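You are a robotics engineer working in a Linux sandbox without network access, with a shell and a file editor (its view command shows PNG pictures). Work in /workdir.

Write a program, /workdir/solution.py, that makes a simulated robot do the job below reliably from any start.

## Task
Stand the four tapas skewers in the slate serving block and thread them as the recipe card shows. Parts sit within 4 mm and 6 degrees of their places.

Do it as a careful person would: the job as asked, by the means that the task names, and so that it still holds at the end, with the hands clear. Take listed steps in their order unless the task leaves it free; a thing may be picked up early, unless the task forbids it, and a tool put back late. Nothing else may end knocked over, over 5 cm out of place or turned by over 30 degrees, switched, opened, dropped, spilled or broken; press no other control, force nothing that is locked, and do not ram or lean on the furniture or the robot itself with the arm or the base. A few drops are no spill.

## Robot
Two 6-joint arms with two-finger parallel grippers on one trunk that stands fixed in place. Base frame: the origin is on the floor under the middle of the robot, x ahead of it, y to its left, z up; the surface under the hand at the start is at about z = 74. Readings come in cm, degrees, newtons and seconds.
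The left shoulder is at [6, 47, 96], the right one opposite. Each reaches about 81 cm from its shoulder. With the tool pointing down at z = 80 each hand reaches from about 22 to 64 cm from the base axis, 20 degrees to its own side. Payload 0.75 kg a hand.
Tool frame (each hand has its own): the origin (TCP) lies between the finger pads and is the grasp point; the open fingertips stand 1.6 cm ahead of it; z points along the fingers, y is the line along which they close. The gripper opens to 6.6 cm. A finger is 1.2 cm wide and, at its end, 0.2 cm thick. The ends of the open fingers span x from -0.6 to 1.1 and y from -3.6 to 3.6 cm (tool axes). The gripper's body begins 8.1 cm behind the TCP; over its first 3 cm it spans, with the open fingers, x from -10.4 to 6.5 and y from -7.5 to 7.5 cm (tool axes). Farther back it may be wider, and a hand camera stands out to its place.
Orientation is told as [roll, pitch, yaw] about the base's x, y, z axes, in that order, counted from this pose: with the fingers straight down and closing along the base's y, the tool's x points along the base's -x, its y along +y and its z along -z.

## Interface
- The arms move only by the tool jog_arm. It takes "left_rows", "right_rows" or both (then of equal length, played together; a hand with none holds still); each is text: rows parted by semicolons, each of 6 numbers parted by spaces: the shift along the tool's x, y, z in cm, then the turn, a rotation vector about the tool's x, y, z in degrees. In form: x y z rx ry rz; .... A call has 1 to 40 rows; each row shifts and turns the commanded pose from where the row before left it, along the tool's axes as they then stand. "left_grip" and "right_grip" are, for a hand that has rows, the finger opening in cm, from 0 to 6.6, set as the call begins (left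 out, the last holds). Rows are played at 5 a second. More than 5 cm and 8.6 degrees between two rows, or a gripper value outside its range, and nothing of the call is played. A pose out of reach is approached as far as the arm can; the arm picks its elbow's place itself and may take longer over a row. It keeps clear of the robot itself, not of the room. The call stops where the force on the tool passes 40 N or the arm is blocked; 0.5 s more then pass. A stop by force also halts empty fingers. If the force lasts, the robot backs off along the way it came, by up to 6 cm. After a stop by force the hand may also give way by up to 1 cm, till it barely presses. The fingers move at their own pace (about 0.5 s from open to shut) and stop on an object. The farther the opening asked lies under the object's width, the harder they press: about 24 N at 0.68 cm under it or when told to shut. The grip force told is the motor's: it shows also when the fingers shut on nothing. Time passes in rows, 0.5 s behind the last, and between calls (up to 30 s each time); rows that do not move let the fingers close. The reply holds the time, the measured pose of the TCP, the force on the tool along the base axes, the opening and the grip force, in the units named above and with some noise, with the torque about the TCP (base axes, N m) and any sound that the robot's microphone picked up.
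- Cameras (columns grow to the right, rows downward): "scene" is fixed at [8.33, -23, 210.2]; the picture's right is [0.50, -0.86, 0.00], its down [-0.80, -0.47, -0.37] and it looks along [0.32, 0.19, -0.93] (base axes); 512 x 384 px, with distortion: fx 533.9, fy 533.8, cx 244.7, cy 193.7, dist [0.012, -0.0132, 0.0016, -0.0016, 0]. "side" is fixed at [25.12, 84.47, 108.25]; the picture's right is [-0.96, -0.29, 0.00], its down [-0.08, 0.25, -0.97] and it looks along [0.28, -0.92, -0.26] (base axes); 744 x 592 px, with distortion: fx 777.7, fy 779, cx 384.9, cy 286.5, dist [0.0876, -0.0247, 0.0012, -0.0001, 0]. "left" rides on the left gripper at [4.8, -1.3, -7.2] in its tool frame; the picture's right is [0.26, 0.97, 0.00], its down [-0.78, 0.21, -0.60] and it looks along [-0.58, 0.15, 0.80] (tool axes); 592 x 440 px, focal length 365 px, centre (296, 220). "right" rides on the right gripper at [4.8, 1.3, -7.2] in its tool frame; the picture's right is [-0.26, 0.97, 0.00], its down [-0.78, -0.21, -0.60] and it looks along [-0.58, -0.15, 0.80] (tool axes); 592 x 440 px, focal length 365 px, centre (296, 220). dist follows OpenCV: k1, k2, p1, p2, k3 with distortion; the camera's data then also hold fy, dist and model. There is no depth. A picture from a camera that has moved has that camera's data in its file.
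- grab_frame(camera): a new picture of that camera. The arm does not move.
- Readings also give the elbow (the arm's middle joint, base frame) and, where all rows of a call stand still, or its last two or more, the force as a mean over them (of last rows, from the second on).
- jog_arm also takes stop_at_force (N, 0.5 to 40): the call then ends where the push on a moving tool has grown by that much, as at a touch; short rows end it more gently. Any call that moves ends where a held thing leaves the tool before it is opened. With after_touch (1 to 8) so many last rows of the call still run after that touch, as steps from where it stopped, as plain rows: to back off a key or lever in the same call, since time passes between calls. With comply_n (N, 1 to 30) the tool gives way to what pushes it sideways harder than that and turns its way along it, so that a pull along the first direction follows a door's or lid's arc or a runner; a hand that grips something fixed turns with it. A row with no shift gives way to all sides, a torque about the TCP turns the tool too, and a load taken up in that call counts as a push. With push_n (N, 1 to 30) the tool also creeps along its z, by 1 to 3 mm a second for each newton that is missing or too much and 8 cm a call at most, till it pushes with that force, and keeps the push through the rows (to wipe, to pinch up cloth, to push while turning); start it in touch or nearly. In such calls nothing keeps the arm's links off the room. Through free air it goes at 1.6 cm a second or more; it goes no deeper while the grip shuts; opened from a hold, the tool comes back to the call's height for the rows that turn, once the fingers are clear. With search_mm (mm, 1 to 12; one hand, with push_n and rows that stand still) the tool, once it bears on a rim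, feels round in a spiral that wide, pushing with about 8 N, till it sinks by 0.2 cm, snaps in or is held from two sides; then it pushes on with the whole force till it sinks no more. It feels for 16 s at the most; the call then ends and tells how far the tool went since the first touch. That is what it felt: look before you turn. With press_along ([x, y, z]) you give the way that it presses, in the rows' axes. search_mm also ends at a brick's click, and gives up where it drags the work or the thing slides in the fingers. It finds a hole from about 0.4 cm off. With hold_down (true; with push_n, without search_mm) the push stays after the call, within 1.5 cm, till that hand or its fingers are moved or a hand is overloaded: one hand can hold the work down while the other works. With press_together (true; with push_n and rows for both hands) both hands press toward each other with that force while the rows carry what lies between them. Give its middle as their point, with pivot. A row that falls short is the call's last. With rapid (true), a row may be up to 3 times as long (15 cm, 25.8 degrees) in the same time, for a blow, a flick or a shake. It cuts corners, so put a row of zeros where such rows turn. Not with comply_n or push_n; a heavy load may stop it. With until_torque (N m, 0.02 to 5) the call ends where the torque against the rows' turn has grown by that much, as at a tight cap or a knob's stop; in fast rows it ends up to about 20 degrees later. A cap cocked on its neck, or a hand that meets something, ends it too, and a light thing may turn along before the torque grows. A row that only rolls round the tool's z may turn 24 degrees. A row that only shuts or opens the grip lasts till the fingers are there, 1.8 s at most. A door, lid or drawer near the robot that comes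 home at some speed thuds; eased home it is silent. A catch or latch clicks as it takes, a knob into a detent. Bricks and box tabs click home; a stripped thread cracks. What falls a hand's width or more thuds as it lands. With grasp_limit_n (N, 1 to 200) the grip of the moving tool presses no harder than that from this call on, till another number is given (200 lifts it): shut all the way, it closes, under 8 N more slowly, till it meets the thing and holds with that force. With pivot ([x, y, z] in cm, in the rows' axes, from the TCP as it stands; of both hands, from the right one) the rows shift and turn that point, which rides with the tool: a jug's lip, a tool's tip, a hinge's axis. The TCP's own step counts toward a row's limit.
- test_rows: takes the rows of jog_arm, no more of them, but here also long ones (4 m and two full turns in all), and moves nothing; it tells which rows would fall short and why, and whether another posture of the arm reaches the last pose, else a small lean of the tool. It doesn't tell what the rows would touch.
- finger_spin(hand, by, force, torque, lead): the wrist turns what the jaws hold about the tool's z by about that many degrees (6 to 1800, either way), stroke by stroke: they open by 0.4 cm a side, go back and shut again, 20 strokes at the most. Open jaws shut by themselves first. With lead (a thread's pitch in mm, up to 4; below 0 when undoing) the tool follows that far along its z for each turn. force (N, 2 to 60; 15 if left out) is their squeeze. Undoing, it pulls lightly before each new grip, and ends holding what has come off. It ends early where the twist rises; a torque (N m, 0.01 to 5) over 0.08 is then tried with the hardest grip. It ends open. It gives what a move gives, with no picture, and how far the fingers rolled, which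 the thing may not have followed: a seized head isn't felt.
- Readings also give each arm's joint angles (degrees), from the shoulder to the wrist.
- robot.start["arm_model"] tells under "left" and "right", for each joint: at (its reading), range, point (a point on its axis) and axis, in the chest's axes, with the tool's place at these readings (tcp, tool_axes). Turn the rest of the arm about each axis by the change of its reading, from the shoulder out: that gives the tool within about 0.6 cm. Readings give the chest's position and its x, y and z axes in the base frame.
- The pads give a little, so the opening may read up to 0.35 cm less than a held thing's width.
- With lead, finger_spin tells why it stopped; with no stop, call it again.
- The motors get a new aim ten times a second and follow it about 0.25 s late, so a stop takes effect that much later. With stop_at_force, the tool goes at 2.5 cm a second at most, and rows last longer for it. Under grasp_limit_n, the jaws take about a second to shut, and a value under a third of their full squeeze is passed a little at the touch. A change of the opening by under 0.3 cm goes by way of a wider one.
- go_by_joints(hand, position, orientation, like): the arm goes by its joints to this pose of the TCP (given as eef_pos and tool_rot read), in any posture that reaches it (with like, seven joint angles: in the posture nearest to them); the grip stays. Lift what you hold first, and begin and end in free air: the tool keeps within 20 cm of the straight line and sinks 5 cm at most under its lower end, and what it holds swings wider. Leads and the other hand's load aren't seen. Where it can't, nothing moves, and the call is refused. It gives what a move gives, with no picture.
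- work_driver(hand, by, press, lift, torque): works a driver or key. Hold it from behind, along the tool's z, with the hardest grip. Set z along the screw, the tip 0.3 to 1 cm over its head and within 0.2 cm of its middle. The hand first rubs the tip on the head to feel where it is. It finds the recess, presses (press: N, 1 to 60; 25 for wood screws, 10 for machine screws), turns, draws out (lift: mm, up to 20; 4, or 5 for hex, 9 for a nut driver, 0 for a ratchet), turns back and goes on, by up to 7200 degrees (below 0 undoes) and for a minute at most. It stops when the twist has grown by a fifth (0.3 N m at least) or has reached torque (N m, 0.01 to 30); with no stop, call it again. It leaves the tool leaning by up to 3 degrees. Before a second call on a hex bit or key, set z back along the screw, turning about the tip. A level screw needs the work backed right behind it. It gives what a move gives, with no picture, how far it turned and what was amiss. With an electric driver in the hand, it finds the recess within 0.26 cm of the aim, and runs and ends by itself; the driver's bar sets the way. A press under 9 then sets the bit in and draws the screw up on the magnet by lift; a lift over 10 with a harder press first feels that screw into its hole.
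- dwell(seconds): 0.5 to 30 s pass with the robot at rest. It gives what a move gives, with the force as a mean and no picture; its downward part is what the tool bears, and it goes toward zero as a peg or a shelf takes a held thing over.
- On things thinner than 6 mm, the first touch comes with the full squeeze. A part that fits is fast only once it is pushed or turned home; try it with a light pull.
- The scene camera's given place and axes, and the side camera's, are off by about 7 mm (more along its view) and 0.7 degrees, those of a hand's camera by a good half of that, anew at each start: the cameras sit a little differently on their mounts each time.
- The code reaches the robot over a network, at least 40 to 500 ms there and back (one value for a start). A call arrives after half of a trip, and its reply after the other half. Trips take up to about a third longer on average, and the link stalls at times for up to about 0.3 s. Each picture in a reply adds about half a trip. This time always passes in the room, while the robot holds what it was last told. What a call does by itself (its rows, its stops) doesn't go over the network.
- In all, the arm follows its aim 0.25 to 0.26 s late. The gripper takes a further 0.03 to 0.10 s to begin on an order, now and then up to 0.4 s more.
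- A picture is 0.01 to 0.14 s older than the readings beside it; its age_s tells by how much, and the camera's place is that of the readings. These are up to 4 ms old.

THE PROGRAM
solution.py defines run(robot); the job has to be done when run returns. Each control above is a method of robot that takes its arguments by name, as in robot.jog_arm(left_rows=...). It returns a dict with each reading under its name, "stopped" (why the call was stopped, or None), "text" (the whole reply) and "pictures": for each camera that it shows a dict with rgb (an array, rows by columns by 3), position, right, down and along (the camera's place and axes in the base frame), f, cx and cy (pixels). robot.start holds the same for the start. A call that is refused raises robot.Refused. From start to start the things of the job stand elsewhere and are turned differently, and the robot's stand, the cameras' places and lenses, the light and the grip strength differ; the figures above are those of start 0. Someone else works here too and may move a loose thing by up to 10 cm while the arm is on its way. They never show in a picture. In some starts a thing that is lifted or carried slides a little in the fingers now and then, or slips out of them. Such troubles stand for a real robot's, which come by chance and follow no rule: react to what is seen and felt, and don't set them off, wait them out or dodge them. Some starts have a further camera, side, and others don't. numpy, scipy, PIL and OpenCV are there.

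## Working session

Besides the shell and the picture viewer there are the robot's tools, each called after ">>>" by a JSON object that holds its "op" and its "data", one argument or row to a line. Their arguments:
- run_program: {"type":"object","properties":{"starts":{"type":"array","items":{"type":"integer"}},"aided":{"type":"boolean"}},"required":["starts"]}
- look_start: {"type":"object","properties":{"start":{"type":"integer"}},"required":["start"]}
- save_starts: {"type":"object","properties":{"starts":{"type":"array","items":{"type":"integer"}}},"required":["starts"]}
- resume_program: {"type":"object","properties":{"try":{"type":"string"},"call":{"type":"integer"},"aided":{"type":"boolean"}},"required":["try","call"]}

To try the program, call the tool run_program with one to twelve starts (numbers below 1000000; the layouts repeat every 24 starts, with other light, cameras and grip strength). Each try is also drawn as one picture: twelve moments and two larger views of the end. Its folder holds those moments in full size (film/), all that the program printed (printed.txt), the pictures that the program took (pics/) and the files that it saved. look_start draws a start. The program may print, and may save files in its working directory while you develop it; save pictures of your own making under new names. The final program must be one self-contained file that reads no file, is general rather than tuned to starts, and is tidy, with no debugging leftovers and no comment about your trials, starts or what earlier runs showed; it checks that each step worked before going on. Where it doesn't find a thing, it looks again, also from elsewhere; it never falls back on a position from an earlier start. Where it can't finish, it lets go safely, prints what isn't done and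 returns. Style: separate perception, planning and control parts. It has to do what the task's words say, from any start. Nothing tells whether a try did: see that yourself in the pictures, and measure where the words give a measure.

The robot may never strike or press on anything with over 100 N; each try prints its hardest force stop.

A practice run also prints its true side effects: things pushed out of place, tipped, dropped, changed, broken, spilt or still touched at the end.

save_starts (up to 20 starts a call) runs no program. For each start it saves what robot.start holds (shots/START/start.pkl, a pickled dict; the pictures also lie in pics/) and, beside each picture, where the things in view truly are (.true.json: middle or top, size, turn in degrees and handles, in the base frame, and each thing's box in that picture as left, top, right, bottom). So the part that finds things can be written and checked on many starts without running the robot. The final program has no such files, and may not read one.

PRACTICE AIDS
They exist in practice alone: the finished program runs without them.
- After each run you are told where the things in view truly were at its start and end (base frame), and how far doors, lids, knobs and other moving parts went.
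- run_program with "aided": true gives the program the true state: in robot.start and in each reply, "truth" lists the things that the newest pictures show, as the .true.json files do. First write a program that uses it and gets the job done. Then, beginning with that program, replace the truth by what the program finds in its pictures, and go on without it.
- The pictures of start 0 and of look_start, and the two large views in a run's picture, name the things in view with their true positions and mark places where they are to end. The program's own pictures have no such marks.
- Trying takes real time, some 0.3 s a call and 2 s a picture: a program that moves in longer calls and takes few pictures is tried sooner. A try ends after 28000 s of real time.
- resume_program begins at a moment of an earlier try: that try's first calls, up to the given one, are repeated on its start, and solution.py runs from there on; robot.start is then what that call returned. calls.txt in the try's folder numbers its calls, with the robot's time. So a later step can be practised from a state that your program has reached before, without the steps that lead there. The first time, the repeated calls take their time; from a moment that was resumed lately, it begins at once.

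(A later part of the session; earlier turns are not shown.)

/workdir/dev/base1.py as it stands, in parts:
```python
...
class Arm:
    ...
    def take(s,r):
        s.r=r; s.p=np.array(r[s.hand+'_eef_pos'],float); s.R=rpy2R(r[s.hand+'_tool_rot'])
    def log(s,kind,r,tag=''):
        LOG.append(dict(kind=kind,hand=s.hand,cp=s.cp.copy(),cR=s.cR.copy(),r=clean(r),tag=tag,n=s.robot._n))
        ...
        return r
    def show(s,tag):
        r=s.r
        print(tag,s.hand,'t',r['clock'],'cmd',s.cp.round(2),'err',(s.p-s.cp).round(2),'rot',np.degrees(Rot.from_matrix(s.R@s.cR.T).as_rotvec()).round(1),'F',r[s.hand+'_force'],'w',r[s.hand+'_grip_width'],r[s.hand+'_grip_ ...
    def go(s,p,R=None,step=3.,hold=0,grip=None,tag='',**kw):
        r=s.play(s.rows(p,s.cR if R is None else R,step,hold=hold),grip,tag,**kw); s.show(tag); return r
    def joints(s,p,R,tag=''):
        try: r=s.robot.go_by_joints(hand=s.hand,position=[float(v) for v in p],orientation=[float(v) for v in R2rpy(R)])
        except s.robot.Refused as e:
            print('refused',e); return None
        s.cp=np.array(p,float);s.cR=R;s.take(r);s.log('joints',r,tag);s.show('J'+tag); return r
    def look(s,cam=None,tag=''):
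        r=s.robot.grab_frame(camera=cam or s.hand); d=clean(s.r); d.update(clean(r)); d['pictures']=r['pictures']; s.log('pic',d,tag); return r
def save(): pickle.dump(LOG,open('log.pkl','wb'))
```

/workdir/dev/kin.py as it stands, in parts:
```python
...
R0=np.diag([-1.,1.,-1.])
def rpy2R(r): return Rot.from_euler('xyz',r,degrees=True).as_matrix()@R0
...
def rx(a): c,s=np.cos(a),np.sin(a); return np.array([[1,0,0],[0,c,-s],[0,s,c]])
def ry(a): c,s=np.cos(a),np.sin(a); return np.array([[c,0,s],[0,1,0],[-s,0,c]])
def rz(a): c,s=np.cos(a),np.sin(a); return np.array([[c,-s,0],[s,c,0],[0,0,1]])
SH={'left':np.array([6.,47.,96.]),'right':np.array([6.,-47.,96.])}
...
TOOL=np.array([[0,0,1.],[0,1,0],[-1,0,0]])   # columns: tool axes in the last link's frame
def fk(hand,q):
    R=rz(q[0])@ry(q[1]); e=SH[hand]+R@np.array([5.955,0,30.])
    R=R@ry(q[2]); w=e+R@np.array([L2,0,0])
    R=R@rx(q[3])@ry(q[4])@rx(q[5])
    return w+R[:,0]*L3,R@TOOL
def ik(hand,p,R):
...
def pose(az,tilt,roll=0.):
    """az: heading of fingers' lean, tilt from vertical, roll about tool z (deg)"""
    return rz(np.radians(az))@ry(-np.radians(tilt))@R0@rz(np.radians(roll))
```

View /workdir/view/a.png

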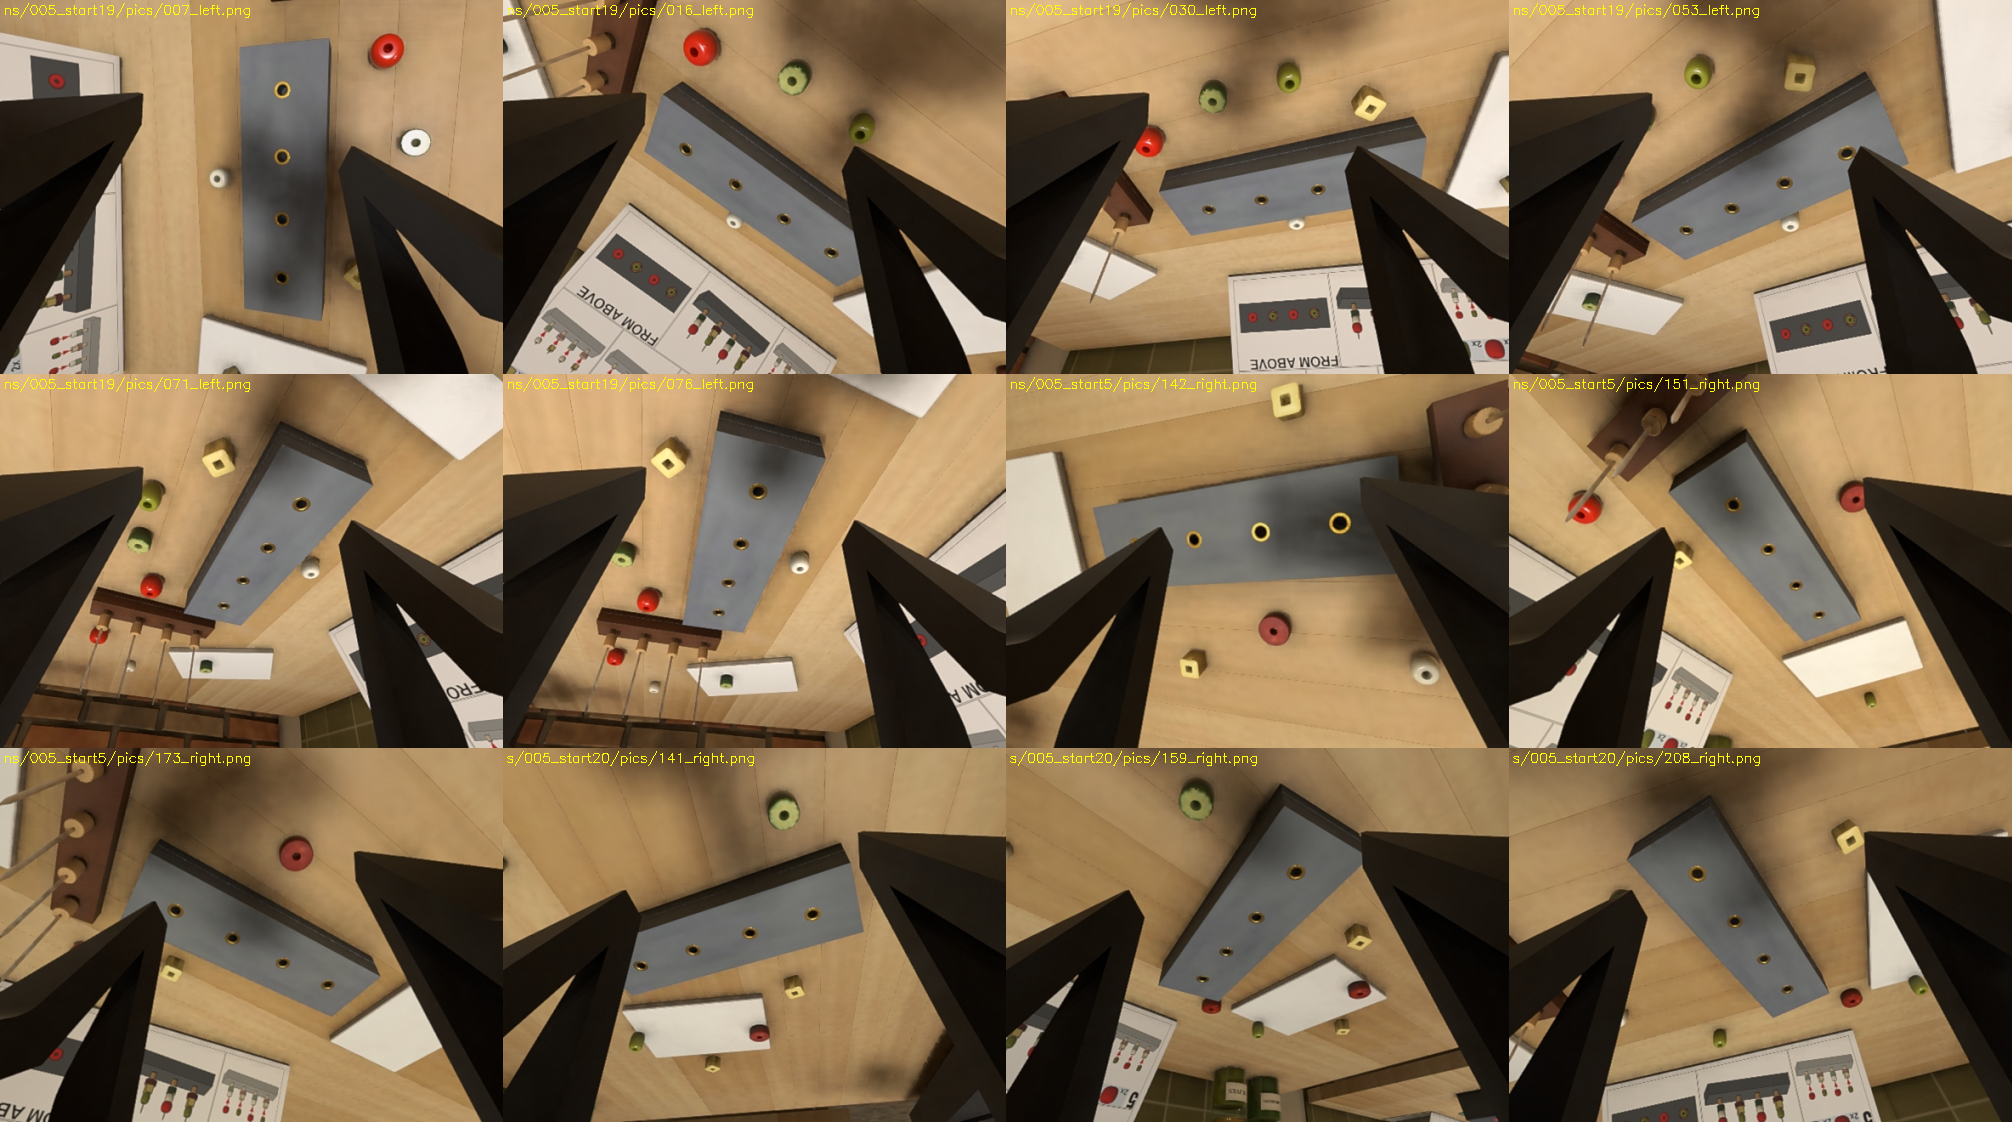

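```bash
cd /workdir; cat > tools/blockfit.py <<'E'
import sys,pickle,json,glob,cv2; sys.path.insert(0,'dev'); sys.path.insert(0,'tools')
from kin import *
from scipy.optimize import least_squares
from scipy.ndimage import map_coordinates, gaussian_filter1d
np.set_printoptions(precision=2,suppress=True,linewidth=200)
F=364.6;CX=295.5;CY=219.5
def proj(C,t,X):
    Y=(X-t)@C; return np.stack([F*Y[...,0]/Y[...,2]+CX,F*Y[...,1]/Y[...,2]+CY],-1)
def load(run):
    L=pickle.load(open(run+'/log.pkl','rb')); out=[]
    for e in L:
        if e['kind']!='pic': continue
        for c,cam in e['r']['cams'].items():
            f=f"{run}/pics/{e['n']:03d}_{c}.png"
            C=np.c_[cam['right'],cam['down'],cam['along']]; u,s,v=np.linalg.svd(C)
            out.append(dict(file=f,cam=c,C=u@v,t=np.array(cam['position'],float),e=e))
    return out
def fit(img,mask,C,t,bc,yaw,draw=None):
    Rb=rz(np.radians(yaw)); W=lambda P: np.asarray(P,float)@Rb.T+bc
    lg=np.log(cv2.GaussianBlur(img.astype(np.float32),(0,0),.7)+8); br=lg[...,0]-lg[...,2]
    top=W([[13,4,1.7],[-13,4,1.7],[-13,-4,1.7],[13,-4,1.7]]); bot=top-[0,0,3.4]
    sl=((br>-0.2)&(lg[...,1]<5.1)).astype(np.float32)*2-1; sl[mask]=0
    T=np.zeros(br.shape,np.float32); cv2.fillPoly(T,[proj(C,t,top).round().astype(np.int32)],1)
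    sc=cv2.matchTemplate(cv2.copyMakeBorder(sl,50,50,50,50,cv2.BORDER_CONSTANT,value=0),T,cv2.TM_CCORR)
    dy,dx=np.array(np.unravel_index(sc.argmax(),sc.shape))-50
    C=C@Rot.from_rotvec([dy/F,-dx/F,0]).as_matrix()
    for rad in (14,8,5,3,3):
        P=[];Q=[];N=[]
        edges=[(top[i],top[(i+1)%4]) for i in range(4)]
        for i in range(4):
            n=Rb@[[0,1,0],[-1,0,0],[0,-1,0],[1,0,0]][i]
            if (t-top[i])@n>3 and rad<6: edges.append((bot[i],bot[(i+1)%4]))
        for a,b in edges:
            m=int(np.linalg.norm(a-b)*2.5); X=a+(b-a)*np.linspace(.04,.96,m)[:,None]; u=proj(C,t,X); d=u[-1]-u[0]; n=np.array([-d[1],d[0]])/np.linalg.norm(d)
            s=np.arange(-rad-2,rad+2.01,.5); S=u[:,None]+s[None,:,None]*n
            ok=~(map_coordinates(mask.astype(float),[S[...,1],S[...,0]],order=1,cval=1)>0).any(1)
            if rad>6: g=np.abs(np.gradient(map_coordinates(br,[S[...,1],S[...,0]],order=1),axis=1))
            else: g=sum(np.gradient(map_coordinates(cv2.GaussianBlur(img[...,c].astype(np.float32),(0,0),.7),[S[...,1],S[...,0]],order=1),axis=1)**2 for c in range(3))**.5
            g=gaussian_filter1d(g,1.2,axis=1); k=g[:,2:-2].argmax(1)+2; i=np.arange(m)
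            den=g[i,k-1]-2*g[i,k]+g[i,k+1]; off=s[k]+.25*(g[i,k-1]-g[i,k+1])/np.minimum(den,-1e-9)
            ok&=np.abs(off)<rad
            P+=list(X[ok]);Q+=list((u+off[:,None]*n)[ok]);N+=[n]*ok.sum()
        P,Q,N=map(np.array,(P,Q,N))
        def res(x): return np.r_[((proj(Rot.from_rotvec(x[:3]).as_matrix()@C,t+x[3:],P)-Q)*N).sum(1),x[3:]*.3]
        r=least_squares(res,np.zeros(6),loss='cauchy',f_scale=rad/6); x=r.x
        C=Rot.from_rotvec(x[:3]).as_matrix()@C;t=t+x[3:]
    e=r.fun[:-3]; ok=np.abs(e)<1
    if draw is not None:
        for q,o in zip(Q,ok): cv2.circle(draw,tuple(q.round().astype(int)),1,(0,255,0) if o else (0,0,255),-1)
    return C,t,P[ok],Q[ok],N[ok],np.std(e[ok]),ok.mean()
if __name__=='__main__':
    run=sys.argv[1]; pics=load(run)
    B=[t for t in pics[0]['e']['r']['truth'] if 'slate' in t['name']][0]
    for h in ('left','right'):
        ps=[p for p in pics if p['cam']==h]
        ims=[cv2.imread(p['file']) for p in ps]
        mask=cv2.dilate((np.percentile(np.array(ims[:16]).max(3),80,axis=0)<75).astype(np.uint8),np.ones((7,7)))>0
        for p,im in zip(ps,ims):
            C,t,P,Q,N,sd,fr=fit(im,mask,p['C'],p['t'],np.array(B['centre']),B['yaw'])
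            p.update(Ct=C,tt=t,P=P,Q=Q,N=N,sd=sd,fr=fr)
            r=p['e']['r']; tp=np.array(r[h+'_eef_pos']); R=rpy2R(r[h+'_tool_rot']); q=ik(h,tp,R); p['q']=q
            D=C@p['C'].T; rv=np.degrees(Rot.from_matrix(D).as_rotvec()); dt=D@(tp-p['t'])+t-tp
            A=rz(q[0])
            if len(sys.argv)>2: print(h[0],np.degrees(q).round(0),'rot(arm)',A.T@rv,'tcp',A.T@dt,'%.2f %.2f %d'%(sd,fr,len(P)))
    pickle.dump(pics,open(run+'/fit.pkl','wb'))
E
python3 tools/blockfit.py runs/005_start19 v | awk 'NR<=24 || (NR>40 && NR<=62)'; python3 tools/blockfit.py runs/005_start5 & python3 tools/blockfit.py runs/005_start20; wait
```

```text
[ WARN:0@0.405] global loadsave.cpp:275 findDecoder imread_('runs/005_start19/pics/015_left.png'): can't open/read file: check file path/integrity
[ WARN:0@0.405] global loadsave.cpp:275 findDecoder imread_('runs/005_start19/pics/019_left.png'): can't open/read file: check file path/integrity
[ WARN:0@0.405] global loadsave.cpp:275 findDecoder imread_('runs/005_start19/pics/023_left.png'): can't open/read file: check file path/integrity
[ WARN:0@0.405] global loadsave.cpp:275 findDecoder imread_('runs/005_start19/pics/027_left.png'): can't open/read file: check file path/integrity
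[ WARN:0@0.405] global loadsave.cpp:275 findDecoder imread_('runs/005_start19/pics/031_left.png'): can't open/read file: check file path/integrity
[ WARN:0@0.405] global loadsave.cpp:275 findDecoder imread_('runs/005_start19/pics/035_left.png'): can't open/read file: check file path/integrity
[ WARN:0@0.412] global loadsave.cpp:275 findDecoder imread_('runs/005_start19/pics/043_left.png'): can't open/read file: check file path/integrity
[ WARN:0@0.412] global loadsave.cpp:275 findDecoder imread_('runs/005_start19/pics/047_left.png'): can't open/read file: check file path/integrity
[ WARN:0@0.412] global loadsave.cpp:275 findDecoder imread_('runs/005_start19/pics/051_left.png'): can't open/read file: check file path/integrity
[ WARN:0@0.412] global loadsave.cpp:275 findDecoder imread_('runs/005_start19/pics/055_left.png'): can't open/read file: check file path/integrity
[ WARN:0@0.412] global loadsave.cpp:275 findDecoder imread_('runs/005_start19/pics/059_left.png'): can't open/read file: check file path/integrity
[ WARN:0@0.412] global loadsave.cpp:275 findDecoder imread_('runs/005_start19/pics/063_left.png'): can't open/read file: check file path/integrity
[ WARN:0@0.412] global loadsave.cpp:275 findDecoder imread_('runs/005_start19/pics/067_left.png'): can't open/read file: check file path/integrity
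[ WARN:0@0.412] global loadsave.cpp:275 findDecoder imread_('runs/005_start19/pics/070_left.png'): can't open/read file: check file path/integrity
[ WARN:0@0.412] global loadsave.cpp:275 findDecoder imread_('runs/005_start19/pics/072_left.png'): can't open/read file: check file path/integrity
[ WARN:0@0.412] global loadsave.cpp:275 findDecoder imread_('runs/005_start19/pics/074_left.png'): can't open/read file: check file path/integrity
[ WARN:0@0.419] global loadsave.cpp:275 findDecoder imread_('runs/005_start19/pics/078_left.png'): can't open/read file: check file path/integrity
[ WARN:0@0.419] global loadsave.cpp:275 findDecoder imread_('runs/005_start19/pics/080_left.png'): can't open/read file: check file path/integrity
[ WARN:0@0.445] global loadsave.cpp:275 findDecoder imread_('runs/005_start19/pics/090_left.png'): can't open/read file: check file path/integrity
[ WARN:0@0.445] global loadsave.cpp:275 findDecoder imread_('runs/005_start19/pics/092_left.png'): can't open/read file: check file path/integrity
[ WARN:0@0.445] global loadsave.cpp:275 findDecoder imread_('runs/005_start19/pics/094_left.png'): can't open/read file: check file path/integrity
[ WARN:0@0.445] global loadsave.cpp:275 findDecoder imread_('runs/005_start19/pics/096_left.png'): can't open/read file: check file path/integrity
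[ WARN:0@0.445] global loadsave.cpp:275 findDecoder imread_('runs/005_start19/pics/098_left.png'): can't open/read file: check file path/integrity
[ WARN:0@0.472] global loadsave.cpp:275 findDecoder imread_('runs/005_start19/pics/108_left.png'): can't open/read file: check file path/integrity
[ WARN:0@0.472] global loadsave.cpp:275 findDecoder imread_('runs/005_start19/pics/110_left.png'): can't open/read file: check file path/integrity
[ WARN:0@0.472] global loadsave.cpp:275 findDecoder imread_('runs/005_start19/pics/112_left.png'): can't open/read file: check file path/integrity
[ WARN:0@0.472] global loadsave.cpp:275 findDecoder imread_('runs/005_start19/pics/114_left.png'): can't open/read file: check file path/integrity
[ WARN:0@0.472] global loadsave.cpp:275 findDecoder imread_('runs/005_start19/pics/116_left.png'): can't open/read file: check file path/integrity
Traceback (most recent call last):
  File "/workdir/tools/blockfit.py", line 57, in <module>
    mask=cv2.dilate((np.percentile(np.array(ims[:16]).max(3),80,axis=0)<75).astype(np.uint8),np.ones((7,7)))>0
                                   ~~~~~~~~^^^^^^^^^^
ValueError: setting an array element with a sequence. The requested array has an inhomogeneous shape after 1 dimensions. The detected shape was (16,) + inhomogeneous part.
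[ WARN:0@0.294] global loadsave.cpp:275 findDecoder imread_('runs/005_start20/pics/011_left.png'): can't open/read file: check file path/integrity
[ WARN:0@0.294] global loadsave.cpp:275 findDecoder imread_('runs/005_start20/pics/015_left.png'): can't open/read file: check file path/integrity
[ WARN:0@0.294] global loadsave.cpp:275 findDecoder imread_('runs/005_start20/pics/019_left.png'): can't open/read file: check file path/integrity
[ WARN:0@0.294] global loadsave.cpp:275 findDecoder imread_('runs/005_start20/pics/023_left.png'): can't open/read file: check file path/integrity
[ WARN:0@0.294] global loadsave.cpp:275 findDecoder imread_('runs/005_start20/pics/027_left.png'): can't open/read file: check file path/integrity
[ WARN:0@0.307] global loadsave.cpp:275 findDecoder imread_('runs/005_start20/pics/039_left.png'): can't open/read file: check file path/integrity
[ WARN:0@0.307] global loadsave.cpp:275 findDecoder imread_('runs/005_start20/pics/043_left.png'): can't open/read file: check file path/integrity
[ WARN:0@0.307] global loadsave.cpp:275 findDecoder imread_('runs/005_start20/pics/047_left.png'): can't open/read file: check file path/integrity
[ WARN:0@0.307] global loadsave.cpp:275 findDecoder imread_('runs/005_start20/pics/051_left.png'): can't open/read file: check file path/integrity
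[ WARN:0@0.307] global loadsave.cpp:275 findDecoder imread_('runs/005_start20/pics/055_left.png'): can't open/read file: check file path/integrity
[ WARN:0@0.314] global loadsave.cpp:275 findDecoder imread_('runs/005_start20/pics/063_left.png'): can't open/read file: check file path/integrity
[ WARN:0@0.314] global loadsave.cpp:275 findDecoder imread_('runs/005_start20/pics/067_left.png'): can't open/read file: check file path/integrity
[ WARN:0@0.314] global loadsave.cpp:275 findDecoder imread_('runs/005_start20/pics/070_left.png'): can't open/read file: check file path/integrity
[ WARN:0@0.314] global loadsave.cpp:275 findDecoder imread_('runs/005_start20/pics/072_left.png'): can't open/read file: check file path/integrity
[ WARN:0@0.314] global loadsave.cpp:275 findDecoder imread_('runs/005_start20/pics/074_left.png'): can't open/read file: check file path/integrity
[ WARN:0@0.314] global loadsave.cpp:275 findDecoder imread_('runs/005_start20/pics/076_left.png'): can't open/read file: check file path/integrity
[ WARN:0@0.321] global loadsave.cpp:275 findDecoder imread_('runs/005_start20/pics/080_left.png'): can't open/read file: check file path/integrity
[ WARN:0@0.315] global loadsave.cpp:275 findDecoder imread_('runs/005_start5/pics/011_left.png'): can't open/read file: check file path/integrity
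[ WARN:0@0.315] global loadsave.cpp:275 findDecoder imread_('runs/005_start5/pics/015_left.png'): can't open/read file: check file path/integrity
[ WARN:0@0.315] global loadsave.cpp:275 findDecoder imread_('runs/005_start5/pics/019_left.png'): can't open/read file: check file path/integrity
[ WARN:0@0.315] global loadsave.cpp:275 findDecoder imread_('runs/005_start5/pics/023_left.png'): can't open/read file: check file path/integrity
[ WARN:0@0.315] global loadsave.cpp:275 findDecoder imread_('runs/005_start5/pics/027_left.png'): can't open/read file: check file path/integrity
[ WARN:0@0.322] global loadsave.cpp:275 findDecoder imread_('runs/005_start5/pics/035_left.png'): can't open/read file: check file path/integrity
[ WARN:0@0.322] global loadsave.cpp:275 findDecoder imread_('runs/005_start5/pics/039_left.png'): can't open/read file: check file path/integrity
[ WARN:0@0.322] global loadsave.cpp:275 findDecoder imread_('runs/005_start5/pics/043_left.png'): can't open/read file: check file path/integrity
[ WARN:0@0.323] global loadsave.cpp:275 findDecoder imread_('runs/005_start5/pics/047_left.png'): can't open/read file: check file path/integrity
[ WARN:0@0.323] global loadsave.cpp:275 findDecoder imread_('runs/005_start5/pics/051_left.png'): can't open/read file: check file path/integrity
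[ WARN:0@0.342] global loadsave.cpp:275 findDecoder imread_('runs/005_start20/pics/088_left.png'): can't open/read file: check file path/integrity
[ WARN:0@0.342] global loadsave.cpp:275 findDecoder imread_('runs/005_start20/pics/090_left.png'): can't open/read file: check file path/integrity
[ WARN:0@0.342] global loadsave.cpp:275 findDecoder imread_('runs/005_start20/pics/092_left.png'): can't open/read file: check file path/integrity
[ WARN:0@0.342] global loadsave.cpp:275 findDecoder imread_('runs/005_start20/pics/094_left.png'): can't open/read file: check file path/integrity
[ WARN:0@0.338] global loadsave.cpp:275 findDecoder imread_('runs/005_start5/pics/063_left.png'): can't open/read file: check file path/integrity
[ WARN:0@0.338] global loadsave.cpp:275 findDecoder imread_('runs/005_start5/pics/067_left.png'): can't open/read file: check file path/integrity
[ WARN:0@0.338] global loadsave.cpp:275 findDecoder imread_('runs/005_start5/pics/070_left.png'): can't open/read file: check file path/integrity
[ WARN:0@0.338] global loadsave.cpp:275 findDecoder imread_('runs/005_start5/pics/072_left.png'): can't open/read file: check file path/integrity
[ WARN:0@0.362] global loadsave.cpp:275 findDecoder imread_('runs/005_start20/pics/102_left.png'): can't open/read file: check file path/integrity
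[ WARN:0@0.362] global loadsave.cpp:275 findDecoder imread_('runs/005_start20/pics/104_left.png'): can't open/read file: check file path/integrity
[ WARN:0@0.362] global loadsave.cpp:275 findDecoder imread_('runs/005_start20/pics/106_left.png'): can't open/read file: check file path/integrity
[ WARN:0@0.345] global loadsave.cpp:275 findDecoder imread_('runs/005_start5/pics/076_left.png'): can't open/read file: check file path/integrity
[ WARN:0@0.345] global loadsave.cpp:275 findDecoder imread_('runs/005_start5/pics/078_left.png'): can't open/read file: check file path/integrity
[ WARN:0@0.345] global loadsave.cpp:275 findDecoder imread_('runs/005_start5/pics/080_left.png'): can't open/read file: check file path/integrity
[ WARN:0@0.353] global loadsave.cpp:275 findDecoder imread_('runs/005_start5/pics/084_left.png'): can't open/read file: check file path/integrity
[ WARN:0@0.353] global loadsave.cpp:275 findDecoder imread_('runs/005_start5/pics/086_left.png'): can't open/read file: check file path/integrity
[ WARN:0@0.353] global loadsave.cpp:275 findDecoder imread_('runs/005_start5/pics/088_left.png'): can't open/read file: check file path/integrity
[ WARN:0@0.353] global loadsave.cpp:275 findDecoder imread_('runs/005_start5/pics/090_left.png'): can't open/read file: check file path/integrity
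[ WARN:0@0.383] global loadsave.cpp:275 findDecoder imread_('runs/005_start20/pics/114_left.png'): can't open/read file: check file path/integrity
[ WARN:0@0.383] global loadsave.cpp:275 findDecoder imread_('runs/005_start20/pics/116_left.png'): can't open/read file: check file path/integrity
Traceback (most recent call last):
  File "/workdir/tools/blockfit.py", line 57, in <module>
    mask=cv2.dilate((np.percentile(np.array(ims[:16]).max(3),80,axis=0)<75).astype(np.uint8),np.ones((7,7)))>0
                                   ~~~~~~~~^^^^^^^^^^
ValueError: setting an array element with a sequence. The requested array has an inhomogeneous shape after 1 dimensions. The detected shape was (16,) + inhomogeneous part.
[ WARN:0@0.376] global loadsave.cpp:275 findDecoder imread_('runs/005_start5/pics/098_left.png'): can't open/read file: check file path/integrity
[ WARN:0@0.376] global loadsave.cpp:275 findDecoder imread_('runs/005_start5/pics/100_left.png'): can't open/read file: check file path/integrity
[ WARN:0@0.376] global loadsave.cpp:275 findDecoder imread_('runs/005_start5/pics/102_left.png'): can't open/read file: check file path/integrity
[ WARN:0@0.376] global loadsave.cpp:275 findDecoder imread_('runs/005_start5/pics/104_left.png'): can't open/read file: check file path/integrity
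[ WARN:0@0.401] global loadsave.cpp:275 findDecoder imread_('runs/005_start5/pics/112_left.png'): can't open/read file: check file path/integrity
[ WARN:0@0.401] global loadsave.cpp:275 findDecoder imread_('runs/005_start5/pics/114_left.png'): can't open/read file: check file path/integrity
[ WARN:0@0.401] global loadsave.cpp:275 findDecoder imread_('runs/005_start5/pics/116_left.png'): can't open/read file: check file path/integrity
Traceback (most recent call last):
  File "/workdir/tools/blockfit.py", line 57, in <module>
    mask=cv2.dilate((np.percentile(np.array(ims[:16]).max(3),80,axis=0)<75).astype(np.uint8),np.ones((7,7)))>0
                                   ~~~~~~~~^^^^^^^^^^
ValueError: setting an array element with a sequence. The requested array has an inhomogeneous shape after 1 dimensions. The detected shape was (16,) + inhomogeneous part.
```

```bash
cd /workdir; python3 - <<'E'
s=open('tools/blockfit.py').read()
s=s.replace("""out=[]
    for e in L""","""out=[]
    files=[f for f in sorted(glob.glob(run+'/pics/*.png')) if '/000_' not in f]
    for e in L""").replace("""f=f"{run}/pics/{e['n']:03d}_{c}.png\"""","f=files[len(out)]")
open('tools/blockfit.py','w').write(s)
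E
python3 tools/blockfit.py runs/005_start19 v 2>&1| awk 'NR<=24 || (NR>40 && NR<=62)'; (python3 tools/blockfit.py runs/005_start5 & python3 tools/blockfit.py runs/005_start20; wait) 2>&1 | tail -3
```

```text
l [ -45.   42.  -43.  -10.   63. -116.] rot(arm) [ 3.01 -0.2  -1.37] tcp [ 1.26 -1.02 -0.26] 0.32 0.81 136
l [-46.  45. -40. -12.  67. -85.] rot(arm) [ 1.37 -2.41 -2.42] tcp [ 0.19 -0.41  0.07] 0.14 0.99 175
l [-58.  29. -13.   2.  55. -77.] rot(arm) [ 1.15 -2.09 -3.36] tcp [ 0.13 -0.55  0.5 ] 0.14 0.95 184
l [-37.  40. -28. -29.  59. -70.] rot(arm) [3.81 3.64 0.41] tcp [ 2.18 -1.48  0.14] 0.25 0.86 90
l [-64.  42. -39.  10.  82. -63.] rot(arm) [ 0.64 -1.44 -3.18] tcp [ 0.35 -0.65  0.59] 0.11 1.00 166
l [-57.  28. -15.   4.  72. -31.] rot(arm) [ 1.39 -1.18 -2.61] tcp [ 0.89 -0.73  0.25] 0.28 0.99 197
l [-54.  22.  -5.   5.  68. -18.] rot(arm) [ 1.5  -0.81 -2.52] tcp [ 0.95 -0.83  0.44] 0.23 1.00 208
l [-46.  33. -24.   0.  80. -13.] rot(arm) [ 1.33 -1.22 -2.61] tcp [ 0.69 -0.51  0.17] 0.16 1.00 199
l [-50.  26. -12.   1.  72. -10.] rot(arm) [ 1.52 -1.09 -2.58] tcp [ 0.81 -0.68  0.31] 0.22 1.00 213
l [-47.  26. -10.   0.  66.  -2.] rot(arm) [ 1.6  -1.21 -2.73] tcp [ 0.71 -0.62  0.32] 0.20 1.00 221
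l [-46.  26.  -9.   0.  68.  -0.] rot(arm) [ 1.42 -1.19 -2.77] tcp [ 0.67 -0.54  0.31] 0.17 1.00 211
l [-43.  31. -16.  -2.  70.  21.] rot(arm) [-13.95  31.27   1.52] tcp [11.12  3.28  4.96] 0.26 0.77 92
l [-35.  21.   0.  -7.  59.  32.] rot(arm) [ 1.3   4.86 -0.5 ] tcp [ 2.02 -0.93  2.2 ] 0.41 0.69 120
l [-37.  28. -20.  -1.  82.  39.] rot(arm) [-2.09  2.56 -2.78] tcp [ 2.9   0.75 -0.64] 0.20 0.92 141
l [-31.  19.   4. -13.  58.  52.] rot(arm) [-0.57  1.87 -2.71] tcp [ 2.73  0.29 -0.82] 0.23 0.87 188
l [-27.  30. -15. -11.  70.  63.] rot(arm) [ 2.35 -2.47 -2.44] tcp [ 0.36 -0.49  0.02] 0.23 0.99 189
l [-45.  18.   7.  -0.  47.   0.] rot(arm) [ 1.88 -1.29 -2.85] tcp [ 0.56 -0.66  0.51] 0.18 0.96 218
l [-47.  16.  11.   1.  45.  -2.] rot(arm) [ 1.84 -1.17 -2.82] tcp [ 0.58 -0.75  0.58] 0.18 0.94 206
l [-47.  18.   6.   1.  47.  -2.] rot(arm) [ 1.82 -1.26 -2.86] tcp [ 0.63 -0.67  0.54] 0.20 1.00 223
l [-46.  18.  10.   0.  44.  -1.] rot(arm) [ 1.86 -1.23 -2.87] tcp [ 0.57 -0.74  0.56] 0.19 0.94 209
l [-47.  16.  10.   1.  46.  -3.] rot(arm) [ 1.82 -1.22 -2.84] tcp [ 0.61 -0.73  0.56] 0.21 0.97 214
l [-46.  16.  11.   1.  45.  -2.] rot(arm) [ 1.84 -1.17 -2.81] tcp [ 0.59 -0.74  0.57] 0.18 0.93 205
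l [-45.  16.   8.  -0.  48.   0.] rot(arm) [ 1.89 -1.22 -2.79] tcp [ 0.58 -0.64  0.54] 0.15 0.94 218
l [-46.  16.   6.   0.  49.  -0.] rot(arm) [ 1.88 -1.24 -2.78] tcp [ 0.62 -0.62  0.55] 0.18 0.99 221
r [  43.   42.  -32.   -6.   51. -143.] rot(arm) [ 9.99  6.18 -1.56] tcp [ 1.7  -1.46 -0.53] 0.16 0.98 118
r [ 38.  37. -28.   8.  77. -56.] rot(arm) [ 4.9  -0.22 -1.11] tcp [-0.25 -0.12  1.02] 0.15 0.88 203
r [ 39.  37. -33.   4.  83. -41.] rot(arm) [ 5.18 -0.29 -0.71] tcp [-0.35 -0.07  0.95] 0.08 0.97 208
r [ 44.  42. -43.   0.  92. -30.] rot(arm) [12.59  6.74 -0.56] tcp [ 2.5  -2.72  0.97] 0.25 0.86 142
r [ 44.  40. -38.   2.  85. -24.] rot(arm) [11.86  5.79 -0.71] tcp [ 2.19 -2.48  0.8 ] 0.21 0.87 139
r [ 46.  40. -35.   0.  82.  -9.] rot(arm) [14.89  8.7  -1.15] tcp [ 2.9  -3.29  1.37] 0.20 0.90 131
r [50. 24. -4.  1. 57. -5.] rot(arm) [ 4.82 -0.25 -1.96] tcp [-0.37  0.03  1.02] 0.19 0.99 225
r [ 50.  39. -35.   0.  86.  -3.] rot(arm) [21.03 12.87 -1.28] tcp [ 4.72 -5.93  3.13] 0.18 0.93 134
r [ 50.  38. -29.  -1.  75.   4.] rot(arm) [ 5.12 -0.1  -1.3 ] tcp [-0.29  0.18  1.06] 0.21 1.00 216
r [53. 16.  6. -3. 55. 10.] rot(arm) [ 4.63  0.13 -2.55] tcp [-0.84  0.03  1.2 ] 0.19 0.95 200
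r [53. 27. -8. -4. 58. 15.] rot(arm) [ 4.81 -0.05 -2.06] tcp [-0.39  0.21  1.03] 0.14 1.00 196
r [ 55.  36. -32.  -2.  82.  23.] rot(arm) [ 5.57 -0.45 -0.6 ] tcp [-0.53  0.08  1.11] 0.11 0.99 198
r [ 57.  41. -33.  -3.  79.  32.] rot(arm) [ 5.54 -0.47 -0.84] tcp [-0.51  0.13  1.14] 0.12 1.00 182
r [ 64.  34. -21.  -9.  69.  40.] rot(arm) [ 5.38 -0.55 -1.07] tcp [-0.81  0.24  1.09] 0.10 0.99 178
r [ 64.  31. -17. -12.  65.  44.] rot(arm) [ 5.28 -0.47 -1.31] tcp [-0.82  0.19  1.02] 0.11 0.99 188
r [ 55.  47. -46.   5.  79.  61.] rot(arm) [ 5.29 -0.55 -0.49] tcp [-0.14  0.05  1.39] 0.08 1.00 171
r [51. 26. -7. -2. 54.  7.] rot(arm) [ 4.74 -0.06 -2.05] tcp [-0.38  0.04  1.04] 0.15 0.97 190
r [ 53.  26. -10.  -3.  55.  10.] rot(arm) [ 4.81 -0.13 -1.79] tcp [-0.44  0.04  1.01] 0.20 0.99 214
r [52. 25. -4. -3. 52.  9.] rot(arm) [ 4.63 -0.01 -2.26] tcp [-0.4   0.11  1.04] 0.17 0.97 205
r [50. 25. -6. -2. 53.  6.] rot(arm) [ 4.78 -0.07 -1.98] tcp [-0.42 -0.03  0.98] 0.15 0.97 189
r [52. 27. -7. -3. 52.  8.] rot(arm) [ 4.68 -0.1  -2.13] tcp [-0.44  0.02  0.97] 0.17 0.98 203
r [52. 27. -6. -3. 52.  8.] rot(arm) [ 4.65 -0.02 -2.18] tcp [-0.41  0.03  1.03] 0.13 0.97 195
```

```bash
cd /workdir; cat > tools/errmodel.py <<'E'
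import sys; sys.path.insert(0,'tools')
from blockfit import *
def axes(h,q):
    R=rz(q[0]); A=[R[:,2]];P=[SH[h]]
    A.append(R[:,1]);P.append(SH[h]); R=R@ry(q[1]); e=SH[h]+R@np.array([5.955,0,30.])
    A.append(R[:,1]);P.append(e); R=R@ry(q[2]); w=e+R[:,0]*L2
    A.append(R[:,0]);P.append(w); R=R@rx(q[3]); A.append(R[:,1]);P.append(w); R=R@ry(q[4]); A.append(R[:,0]);P.append(w)
    return np.array(A),np.array(P),w+R[:,0]*L3,R@rx(q[5])@TOOL
def model(h,p,x,kind):
    A,P,tcp,R=p['ax']; J=np.cross(A,tcp-P)
    lever=np.cross(tcp-P,[0,0,-1.]); g=(lever*A).sum(1)/50
    d=np.radians(x[:6]+(x[18:24]*g if 'g' in kind else 0))
    if 'j' in kind:
        tp,Rt=fk(h,p['q']+d); D=Rt@R.T; dp=tp-tcp
    if 'f' in kind:
        tp,Rt=fk(h,p['q']+d); D=Rt@R.T; dp=np.radians(x[12:18])@J
    if 'b' in kind: dp=dp+x[24:27]
    if 'r' in kind: D=Rot.from_rotvec(np.radians(x[27:30])).as_matrix()@D
    C=D@p['C']@Rot.from_rotvec(np.radians(x[6:9])).as_matrix()
    t=tcp+dp+D@(p['t']-tcp+R@x[9:12])
    return C,t
def solve(h,ps,kind,prior=1):
    sig=np.r_[[3]*6,[.5]*3,[.3]*3,[2]*6,[1]*6,[.5]*3,[1]*3]*prior
    def res(x):
        return np.concatenate([((proj(*model(h,p,x,kind),p['P'][::3])-p['Q'][::3])*p['N'][::3]).sum(1) for p in ps]+[x/sig*.5])
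    r=least_squares(res,np.zeros(30),loss='soft_l1',f_scale=.5)
    return r.x,np.std(r.fun[:-30])
if __name__=='__main__':
  for run in sys.argv[1:]:
    pics=pickle.load(open(run+'/fit.pkl','rb'))
    B=[t for t in pics[0]['e']['r']['truth'] if 'slate' in t['name']][0]
    for h in ('left','right'):
        ps=[p for p in pics if p['cam']==h]
        for p in ps: p['ax']=axes(h,p['q'])
        good=[p for p in ps if p['fr']>.93 and len(p['P'])>160]
        print(run,h,len(good))
        for kind in ('j','jb','jgb','fb','fgb','fgbr'):
            x,sd=solve(h,good,kind)
            print('  ',kind,'%.2f'%sd,'dq',x[:6],'cam',x[6:12],*(['pos',x[12:18]] if 'f' in kind else []),*(['g',x[18:24]] if 'g' in kind else []),x[24:27])
E
python3 tools/errmodel.py runs/005_start19 runs/005_start5 runs/005_start20 2>&1 | cut -c1-260
```

```text
runs/005_start19 left 33
   j 0.59 dq [-0.97  0.11 -0.28  1.11 -1.62  1.31] cam [ 0.17 -0.03  0.5   0.04 -0.   -0.16] [0. 0. 0.]
   jb 0.28 dq [-0.71  0.81 -0.23  1.45 -2.58  1.33] cam [ 0.53 -0.1   0.36 -0.22  0.1  -0.2 ] [-0.62  0.02  0.5 ]
   jgb 0.27 dq [-0.75  1.43 -0.29  1.47 -2.51  1.35] cam [ 0.48 -0.05  0.28 -0.22  0.11 -0.25] g [-0.   -0.37 -0.35  0.15  0.39  0.  ] [-0.67  0.09  0.53]
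   fb 0.28 dq [-0.84  0.12  0.12  1.54 -2.04  1.14] cam [ 0.39 -0.15  0.31 -0.17  0.14 -0.23] pos [-0.69  0.65 -0.03  1.37 -3.29 -0.  ] [-0.74  0.05  0.41]
   fgb 0.27 dq [-0.93  0.94  0.94  1.51 -2.17  1.15] cam [ 0.38 -0.06  0.27 -0.19  0.11 -0.22] pos [-0.72  0.67 -0.22  1.4  -3.19 -0.  ] g [ 0.   -0.12 -2.41  0.03  2.07 -0.  ] [-0.77  0.13  0.34]
   fgbr 0.27 dq [-0.56  0.53  0.53  1.81 -2.    1.36] cam [ 0.16 -0.05  0.31 -0.12  0.07 -0.23] pos [-0.83  0.65 -0.14  1.49 -3.15  0.  ] g [ 0.   -0.28 -1.73 -0.99  1.06 -0.  ] [-0.62  0.11  0.37]
runs/005_start19 right 34
   j 0.38 dq [-1.61 -0.15 -0.76  4.84  0.85 -1.14] cam [ 0.11  0.31  0.33  0.38  0.05 -0.58] [0. 0. 0.]
   jb 0.35 dq [-1.43  0.1  -0.11  4.69 -0.14 -0.71] cam [ 0.23  0.44  0.18  0.2   0.05 -0.43] [-0.04 -0.22  0.64]
   jgb 0.34 dq [-1.46  0.03  0.63  4.77  0.49 -0.87] cam [ 0.19  0.34  0.29  0.21  0.08 -1.04] g [ 0.    0.17 -2.33 -1.2   1.52 -0.  ] [-0.02 -0.19 -0.25]
   fb 0.35 dq [-1.72 -0.39 -0.4   4.8   0.91 -1.22] cam [ 0.03  0.36  0.41  0.25  0.   -0.61] pos [-1.53  0.21 -0.18  4.13 -0.9  -0.  ] [-0.39 -0.14  0.52]
   fgb 0.34 dq [-1.73  0.47  0.47  4.83  0.87 -1.24] cam [ 0.04  0.33  0.38  0.23  0.03 -0.71] pos [-1.48  0.35 -0.48  4.11 -0.58  0.  ] g [ 0.   -0.08 -2.72 -0.01  2.03 -0.  ] [-0.36 -0.2   0.4 ]
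   fgbr 0.34 dq [-1.69  0.15  0.15  4.69  0.98 -1.35] cam [-0.06  0.32  0.39  0.27  0.05 -0.7 ] pos [-1.43  0.33 -0.39  4.1  -0.55  0.  ] g [ 0.   -0.09 -2.23 -0.44  1.37 -0.  ] [-0.27 -0.18  0.45]
runs/005_start5 left 25
   j 0.32 dq [ 0.17  0.45 -0.75 -0.74  0.8   0.98] cam [ 0.23 -0.62  0.34  0.47 -0.1  -0.35] [0. 0. 0.]
   jb 0.31 dq [-0.06  0.7  -0.47 -0.74  0.37  0.8 ] cam [ 0.15 -0.57  0.31  0.45 -0.17 -0.29] [0.18 0.2  0.39]
   jgb 0.29 dq [-0.26  2.56 -0.78 -0.73  0.64  0.56] cam [-0.11 -0.6   0.28  0.44 -0.19 -0.43] g [-0.   -1.01 -0.94  0.99  1.3  -0.  ] [0.11 0.51 0.52]
   fb 0.30 dq [ 0.25 -0.54 -0.53 -0.76  2.06  0.9 ] cam [-0.14 -0.78  0.36  0.59 -0.07 -0.26] pos [-0.28  0.53 -0.02 -0.07 -1.03 -0.  ] [0.02 0.23 0.42]
   fgb 0.28 dq [-0.1   0.69  0.69 -0.78  1.71  0.66] cam [-0.31 -0.66  0.32  0.57 -0.14 -0.01] pos [-0.38  0.25  0.09 -0.18 -1.48  0.  ] g [-0.    0.6  -4.6   2.04  5.02 -0.  ] [-0.01  0.49  0.45]
   fgbr 0.28 dq [-0.05 -0.45 -0.45 -0.71  2.4   0.67] cam [-0.89 -0.79  0.21  0.82 -0.12  0.08] pos [-0.24  0.55  0.36 -0.35 -1.47 -0.  ] g [ 0.   -0.03 -3.3  -1.04  3.23 -0.  ] [0.15 0.18 0.95]
runs/005_start5 right 34
   j 0.34 dq [ 0.42  0.14 -0.29 -1.2   0.69  3.99] cam [ 0.33 -0.09 -0.07  0.02  0.08 -0.48] [0. 0. 0.]
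   jb 0.28 dq [-0.13  0.34 -0.04 -1.06  0.69  3.44] cam [ 0.03  0.08  0.08  0.42 -0.06 -0.26] [-0.13  0.71  0.65]
   jgb 0.28 dq [-0.07  0.21  0.4  -1.08  1.05  3.49] cam [-0.01  0.12  0.12  0.44 -0.08 -0.49] g [-0.    0.12 -1.18  0.2   0.9  -0.  ] [-0.06  0.72  0.25]
   fb 0.27 dq [ 0.18 -0.33 -0.33 -1.03  1.8   3.72] cam [-0.07  0.07  0.06  0.46 -0.07 -0.3 ] pos [-0.4   0.5   0.07 -0.93  0.05 -0.  ] [-0.36  0.78  0.78]
   fgb 0.27 dq [ 0.18 -0.09 -0.09 -1.01  1.71  3.7 ] cam [-0.1   0.05  0.06  0.45 -0.06 -0.24] pos [-0.38  0.53  0.03 -1.02 -0.04  0.  ] g [ 0.   -0.03 -0.65  0.38  1.15  0.  ] [-0.41  0.73  0.82]
   fgbr 0.27 dq [-0.01 -0.46 -0.46 -1.01  1.83  3.52] cam [-0.25  0.13  0.13  0.52 -0.09 -0.23] pos [-0.38  0.56  0.15 -1.13  0.07 -0.  ] g [-0.   -0.03 -0.57 -0.52  0.61 -0.  ] [-0.35  0.87  0.94]
runs/005_start20 left 35
   j 0.74 dq [-0.72  0.34 -0.35  2.36 -0.08  1.76] cam [ 0.43 -0.39 -0.13  0.24  0.43 -0.89] [0. 0. 0.]
   jb 0.74 dq [-1.06  0.55 -0.53  2.33 -0.05  1.51] cam [ 0.38 -0.31 -0.12  0.26  0.3  -0.95] [0.31 0.29 0.03]
   jgb 0.70 dq [-0.97  0.94  0.05  2.35  0.17  1.77] cam [ 0.32 -0.41 -0.28  0.29  0.43 -0.48] g [ 0.   -0.32 -1.58  2.32  3.4  -0.  ] [0.08 0.29 0.4 ]
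   fb 0.71 dq [-1.82 -1.13 -1.13  2.24  2.69  1.22] cam [ 0.09 -0.33 -0.32  0.4   0.37 -1.  ] pos [-1.17  0.28  0.03  2.48 -1.77  0.  ] [ 0.29  0.45 -0.04]
   fgb 0.69 dq [-1.6   0.73  0.73  2.24  2.02  1.55] cam [ 0.11 -0.29 -0.43  0.34  0.4  -0.91] pos [-1.12  0.7  -0.77  2.56 -0.91  0.  ] g [-0.   -1.8  -2.51  0.94  3.06  0.  ] [0.09 0.54 0.03]
   fgbr 0.67 dq [-1.1  -0.96 -0.96  2.7   1.81  1.88] cam [-0.74 -0.17 -0.42  0.64  0.23 -0.38] pos [-1.14  0.03  0.51  2.17 -1.61 -0.  ] g [ 0.   -0.01 -3.5  -1.45  3.8   0.  ] [0.55 0.3  0.67]
runs/005_start20 right 33
   j 0.31 dq [ 0.34  0.3  -0.28 -1.42  0.82 -1.62] cam [-0.    0.24 -0.57 -0.82  0.19  0.65] [0. 0. 0.]
   jb 0.30 dq [ 0.13  0.1  -0.09 -1.46  0.74 -1.58] cam [ 0.08  0.41 -0.71 -0.83  0.08  0.71] [-0.19  0.21 -0.01]
   jgb 0.30 dq [ 0.09  0.42 -0.13 -1.44  0.69 -1.7 ] cam [-0.    0.37 -0.66 -0.8   0.1   0.81] g [-0.   -0.17  0.06  0.81  0.12 -0.  ] [-0.22  0.22  0.21]
   fb 0.30 dq [ 0.43  0.09  0.09 -1.47  0.7  -1.33] cam [-0.01  0.34 -0.7  -0.8   0.13  0.75] pos [-0.    0.13 -0.08 -0.97  0.55  0.  ] [-0.17  0.15  0.05]
   fgb 0.30 dq [ 0.39  0.44  0.44 -1.48  0.7  -1.39] cam [-0.04  0.34 -0.68 -0.8   0.13  0.73] pos [-0.02  0.47 -0.32 -0.99  0.76 -0.  ] g [-0.   -0.95  0.44  0.62 -0.26 -0.  ] [-0.21  0.14  0.2 ]
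   fgbr 0.30 dq [ 0.26  0.34  0.34 -1.74  0.78 -1.38] cam [-0.18  0.3  -0.78 -0.76  0.17  0.76] pos [ 0.07  0.44 -0.21 -0.99  0.69 -0.  ] g [-0.   -0.91  0.19  0.52 -0.11 -0.  ] [-0.09  0.11  0.26]
```

```bash
cd /workdir; sed -i 's/^    def show(s,tag):/    def show(s,tag):\n        if QUIET and not s.r["stopped"]: return/; s/^LOG=\[\]/LOG=[];QUIET=True/' dev/base1.py; cat dev/kin.py dev/base1.py > solution.py; cat >> solution.py <<'E'
def view_pose(h,c,az,tilt,roll,dist):
    cam=np.array([4.8,-1.3 if h=='left' else 1.3,-7.2]); al=np.array([-.578,.153 if h=='left' else -.153,.802])
    R=pose(az,tilt,roll); return c-R@al*dist-R@cam,R
def ok(h,p,R):
    q=ik(h,p,R)
    return not(q is None or q[4]<.3 or q[4]>2.1 or abs(q[5])>2.9 or np.linalg.norm(p-R[:,2]*L3-SH[h])>59.3)
def run(robot):
    rng=np.random.default_rng(1)
    T=robot.start['truth']
    B=[t for t in T if 'slate' in t['name']][0]
    c=np.array(B['centre'])+[0,0,1.7]
    arms={h:Arm(robot,h) for h in ('left','right')}
    park={'left':[25,40,104],'right':[25,-40,104]}
    for h,a in arms.items(): a.joints(park[h],R0)
    for h,a in arms.items():
        poses=[]
        while len(poses)<12:
            az=np.degrees(np.arctan2(c[1]-SH[h][1],c[0]-6))+rng.uniform(-45,45)
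            p,R=view_pose(h,c+np.r_[rng.uniform(-3,3,2),0],az,rng.uniform(0,40),rng.choice([0,1])*rng.uniform(-160,160),rng.uniform(24,34))
            if not ok(h,p,R) or p[2]<93 or p[0]<25 or (R@[-.578,0,.8])[2]>-.5: continue
            poses.append((ik(h,p,R)[5],p,R))
        poses.sort(key=lambda x:x[0])
        for _,p,R in poses:
            if a.joints(p,R) is None: continue
            a.go(p,hold=1); a.look(tag='cal')
        a.joints([38,30 if h=='left' else -38,92],R0)
        for g in (6.6,5.5,4.4,3.3,2.2,1.1,0.3,0,6.6):
            a.go(a.cp,hold=3,grip=g); a.look(tag='finger')
        a.joints(park[h],R0)
    L=arms['left'];A=arms['right']
    # look at the other gripper
    for lean,tp,az in ((85,[40,10,100],70),(50,[42,8,96],60)):
        p,R=view_pose('left',np.array(tp)-pose(az,lean)[:,2]*7,-55,-12,0,27); print(p,ok('left',p,R))
        L.joints(p,R)
        for roll in range(-160,161,20):
            A.joints(tp,pose(az,lean,roll)); A.go(A.cp,hold=1); L.take(A.r); L.look(tag='hull')
            if roll%80==0: A.look('side',tag='hullside')
    L.joints(park['left'],R0);A.joints(park['right'],R0)
    save()
E
```

```text
(no output)
```

>>> {"op": "run_program", "data": {
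  "starts": [17],
  "aided": true
}}

```text
start 17: the program ran to its end; ended at 208 s after 230 calls; force stops 0; side effects: none; picture: runs/006_start17/film.png
truly, at the start (base frame, cm): slate serving block middle [37.7, 2.0, 75.7], turned 160.0 degrees; tapas skewer middle [46.3, -14.3, 80.9], turned -104.0 degrees; chorizo slice middle [37.6, 18.8, 74.6], turned -137.0 degrees; manchego cube middle [37.0, 13.1, 75.0], turned 32.0 degrees; green olive middle [45.4, 18.6, 75.2], turned 100.0 degrees; tapas skewer middle [50.3, -15.3, 80.9], turned -104.0 degrees; gherkin chunk middle [64.1, -11.9, 74.9], turned -74.0 degrees; pearl onion middle [59.4, -40.4, 74.9], turned -46.0 degrees; cherry tomato middle [64.3, -18.1, 75.2], turned -15.0 degrees; tapas skewer middle [54.4, -16.3, 80.9], turned -104.0 degrees; chorizo slice middle [56.1, 15.6, 74.6], turned -147.0 degrees; manchego cube middle [59.5, 10.5, 75.0], turned -172.0 degrees; green olive middle [60.4, 40.3, 75.2], turned -164.0 degrees; tapas skewer middle [58.5, -17.3, 80.9], turned -104.0 degrees; gherkin chunk middle [38.1, -11.7, 74.9], turned -58.0 degrees; pearl onion middle [60.0, -6.6, 74.9], turned -130.0 degrees
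truly, at the end (base frame, cm): slate serving block middle [37.7, 2.0, 75.7], turned 160.0 degrees; tapas skewer middle [46.3, -14.3, 80.9], turned -104.0 degrees; chorizo slice middle [37.6, 18.8, 74.6], turned -137.0 degrees; manchego cube middle [37.0, 13.1, 75.0], turned 32.0 degrees; green olive middle [45.4, 18.6, 75.2], turned 100.0 degrees; tapas skewer middle [50.3, -15.3, 80.9], turned -104.0 degrees; gherkin chunk middle [64.1, -11.9, 74.9], turned -74.0 degrees; pearl onion middle [59.4, -40.4, 74.9], turned -46.0 degrees; cherry tomato middle [64.3, -18.1, 75.2], turned -15.0 degrees; tapas skewer middle [54.4, -16.3, 80.9], turned -104.0 degrees; chorizo slice middle [56.1, 15.6, 74.6], turned -147.0 degrees; manchego cube middle [59.5, 10.5, 75.0], turned -172.0 degrees; green olive middle [60.4, 40.3, 75.2], turned -164.0 degrees; tapas skewer middle [58.5, -17.3, 80.9], turned -104.0 degrees; gherkin chunk middle [38.1, -11.7, 74.9], turned -58.0 degrees; pearl onion middle [60.0, -6.6, 74.9], turned -130.0 degrees
[ 30.95701208   8.02003299 116.99492935] False
refused it found no way there; nothing moved
[ 32.6608871    7.928953   116.88435242] False
refused it found no way there; nothing moved
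```

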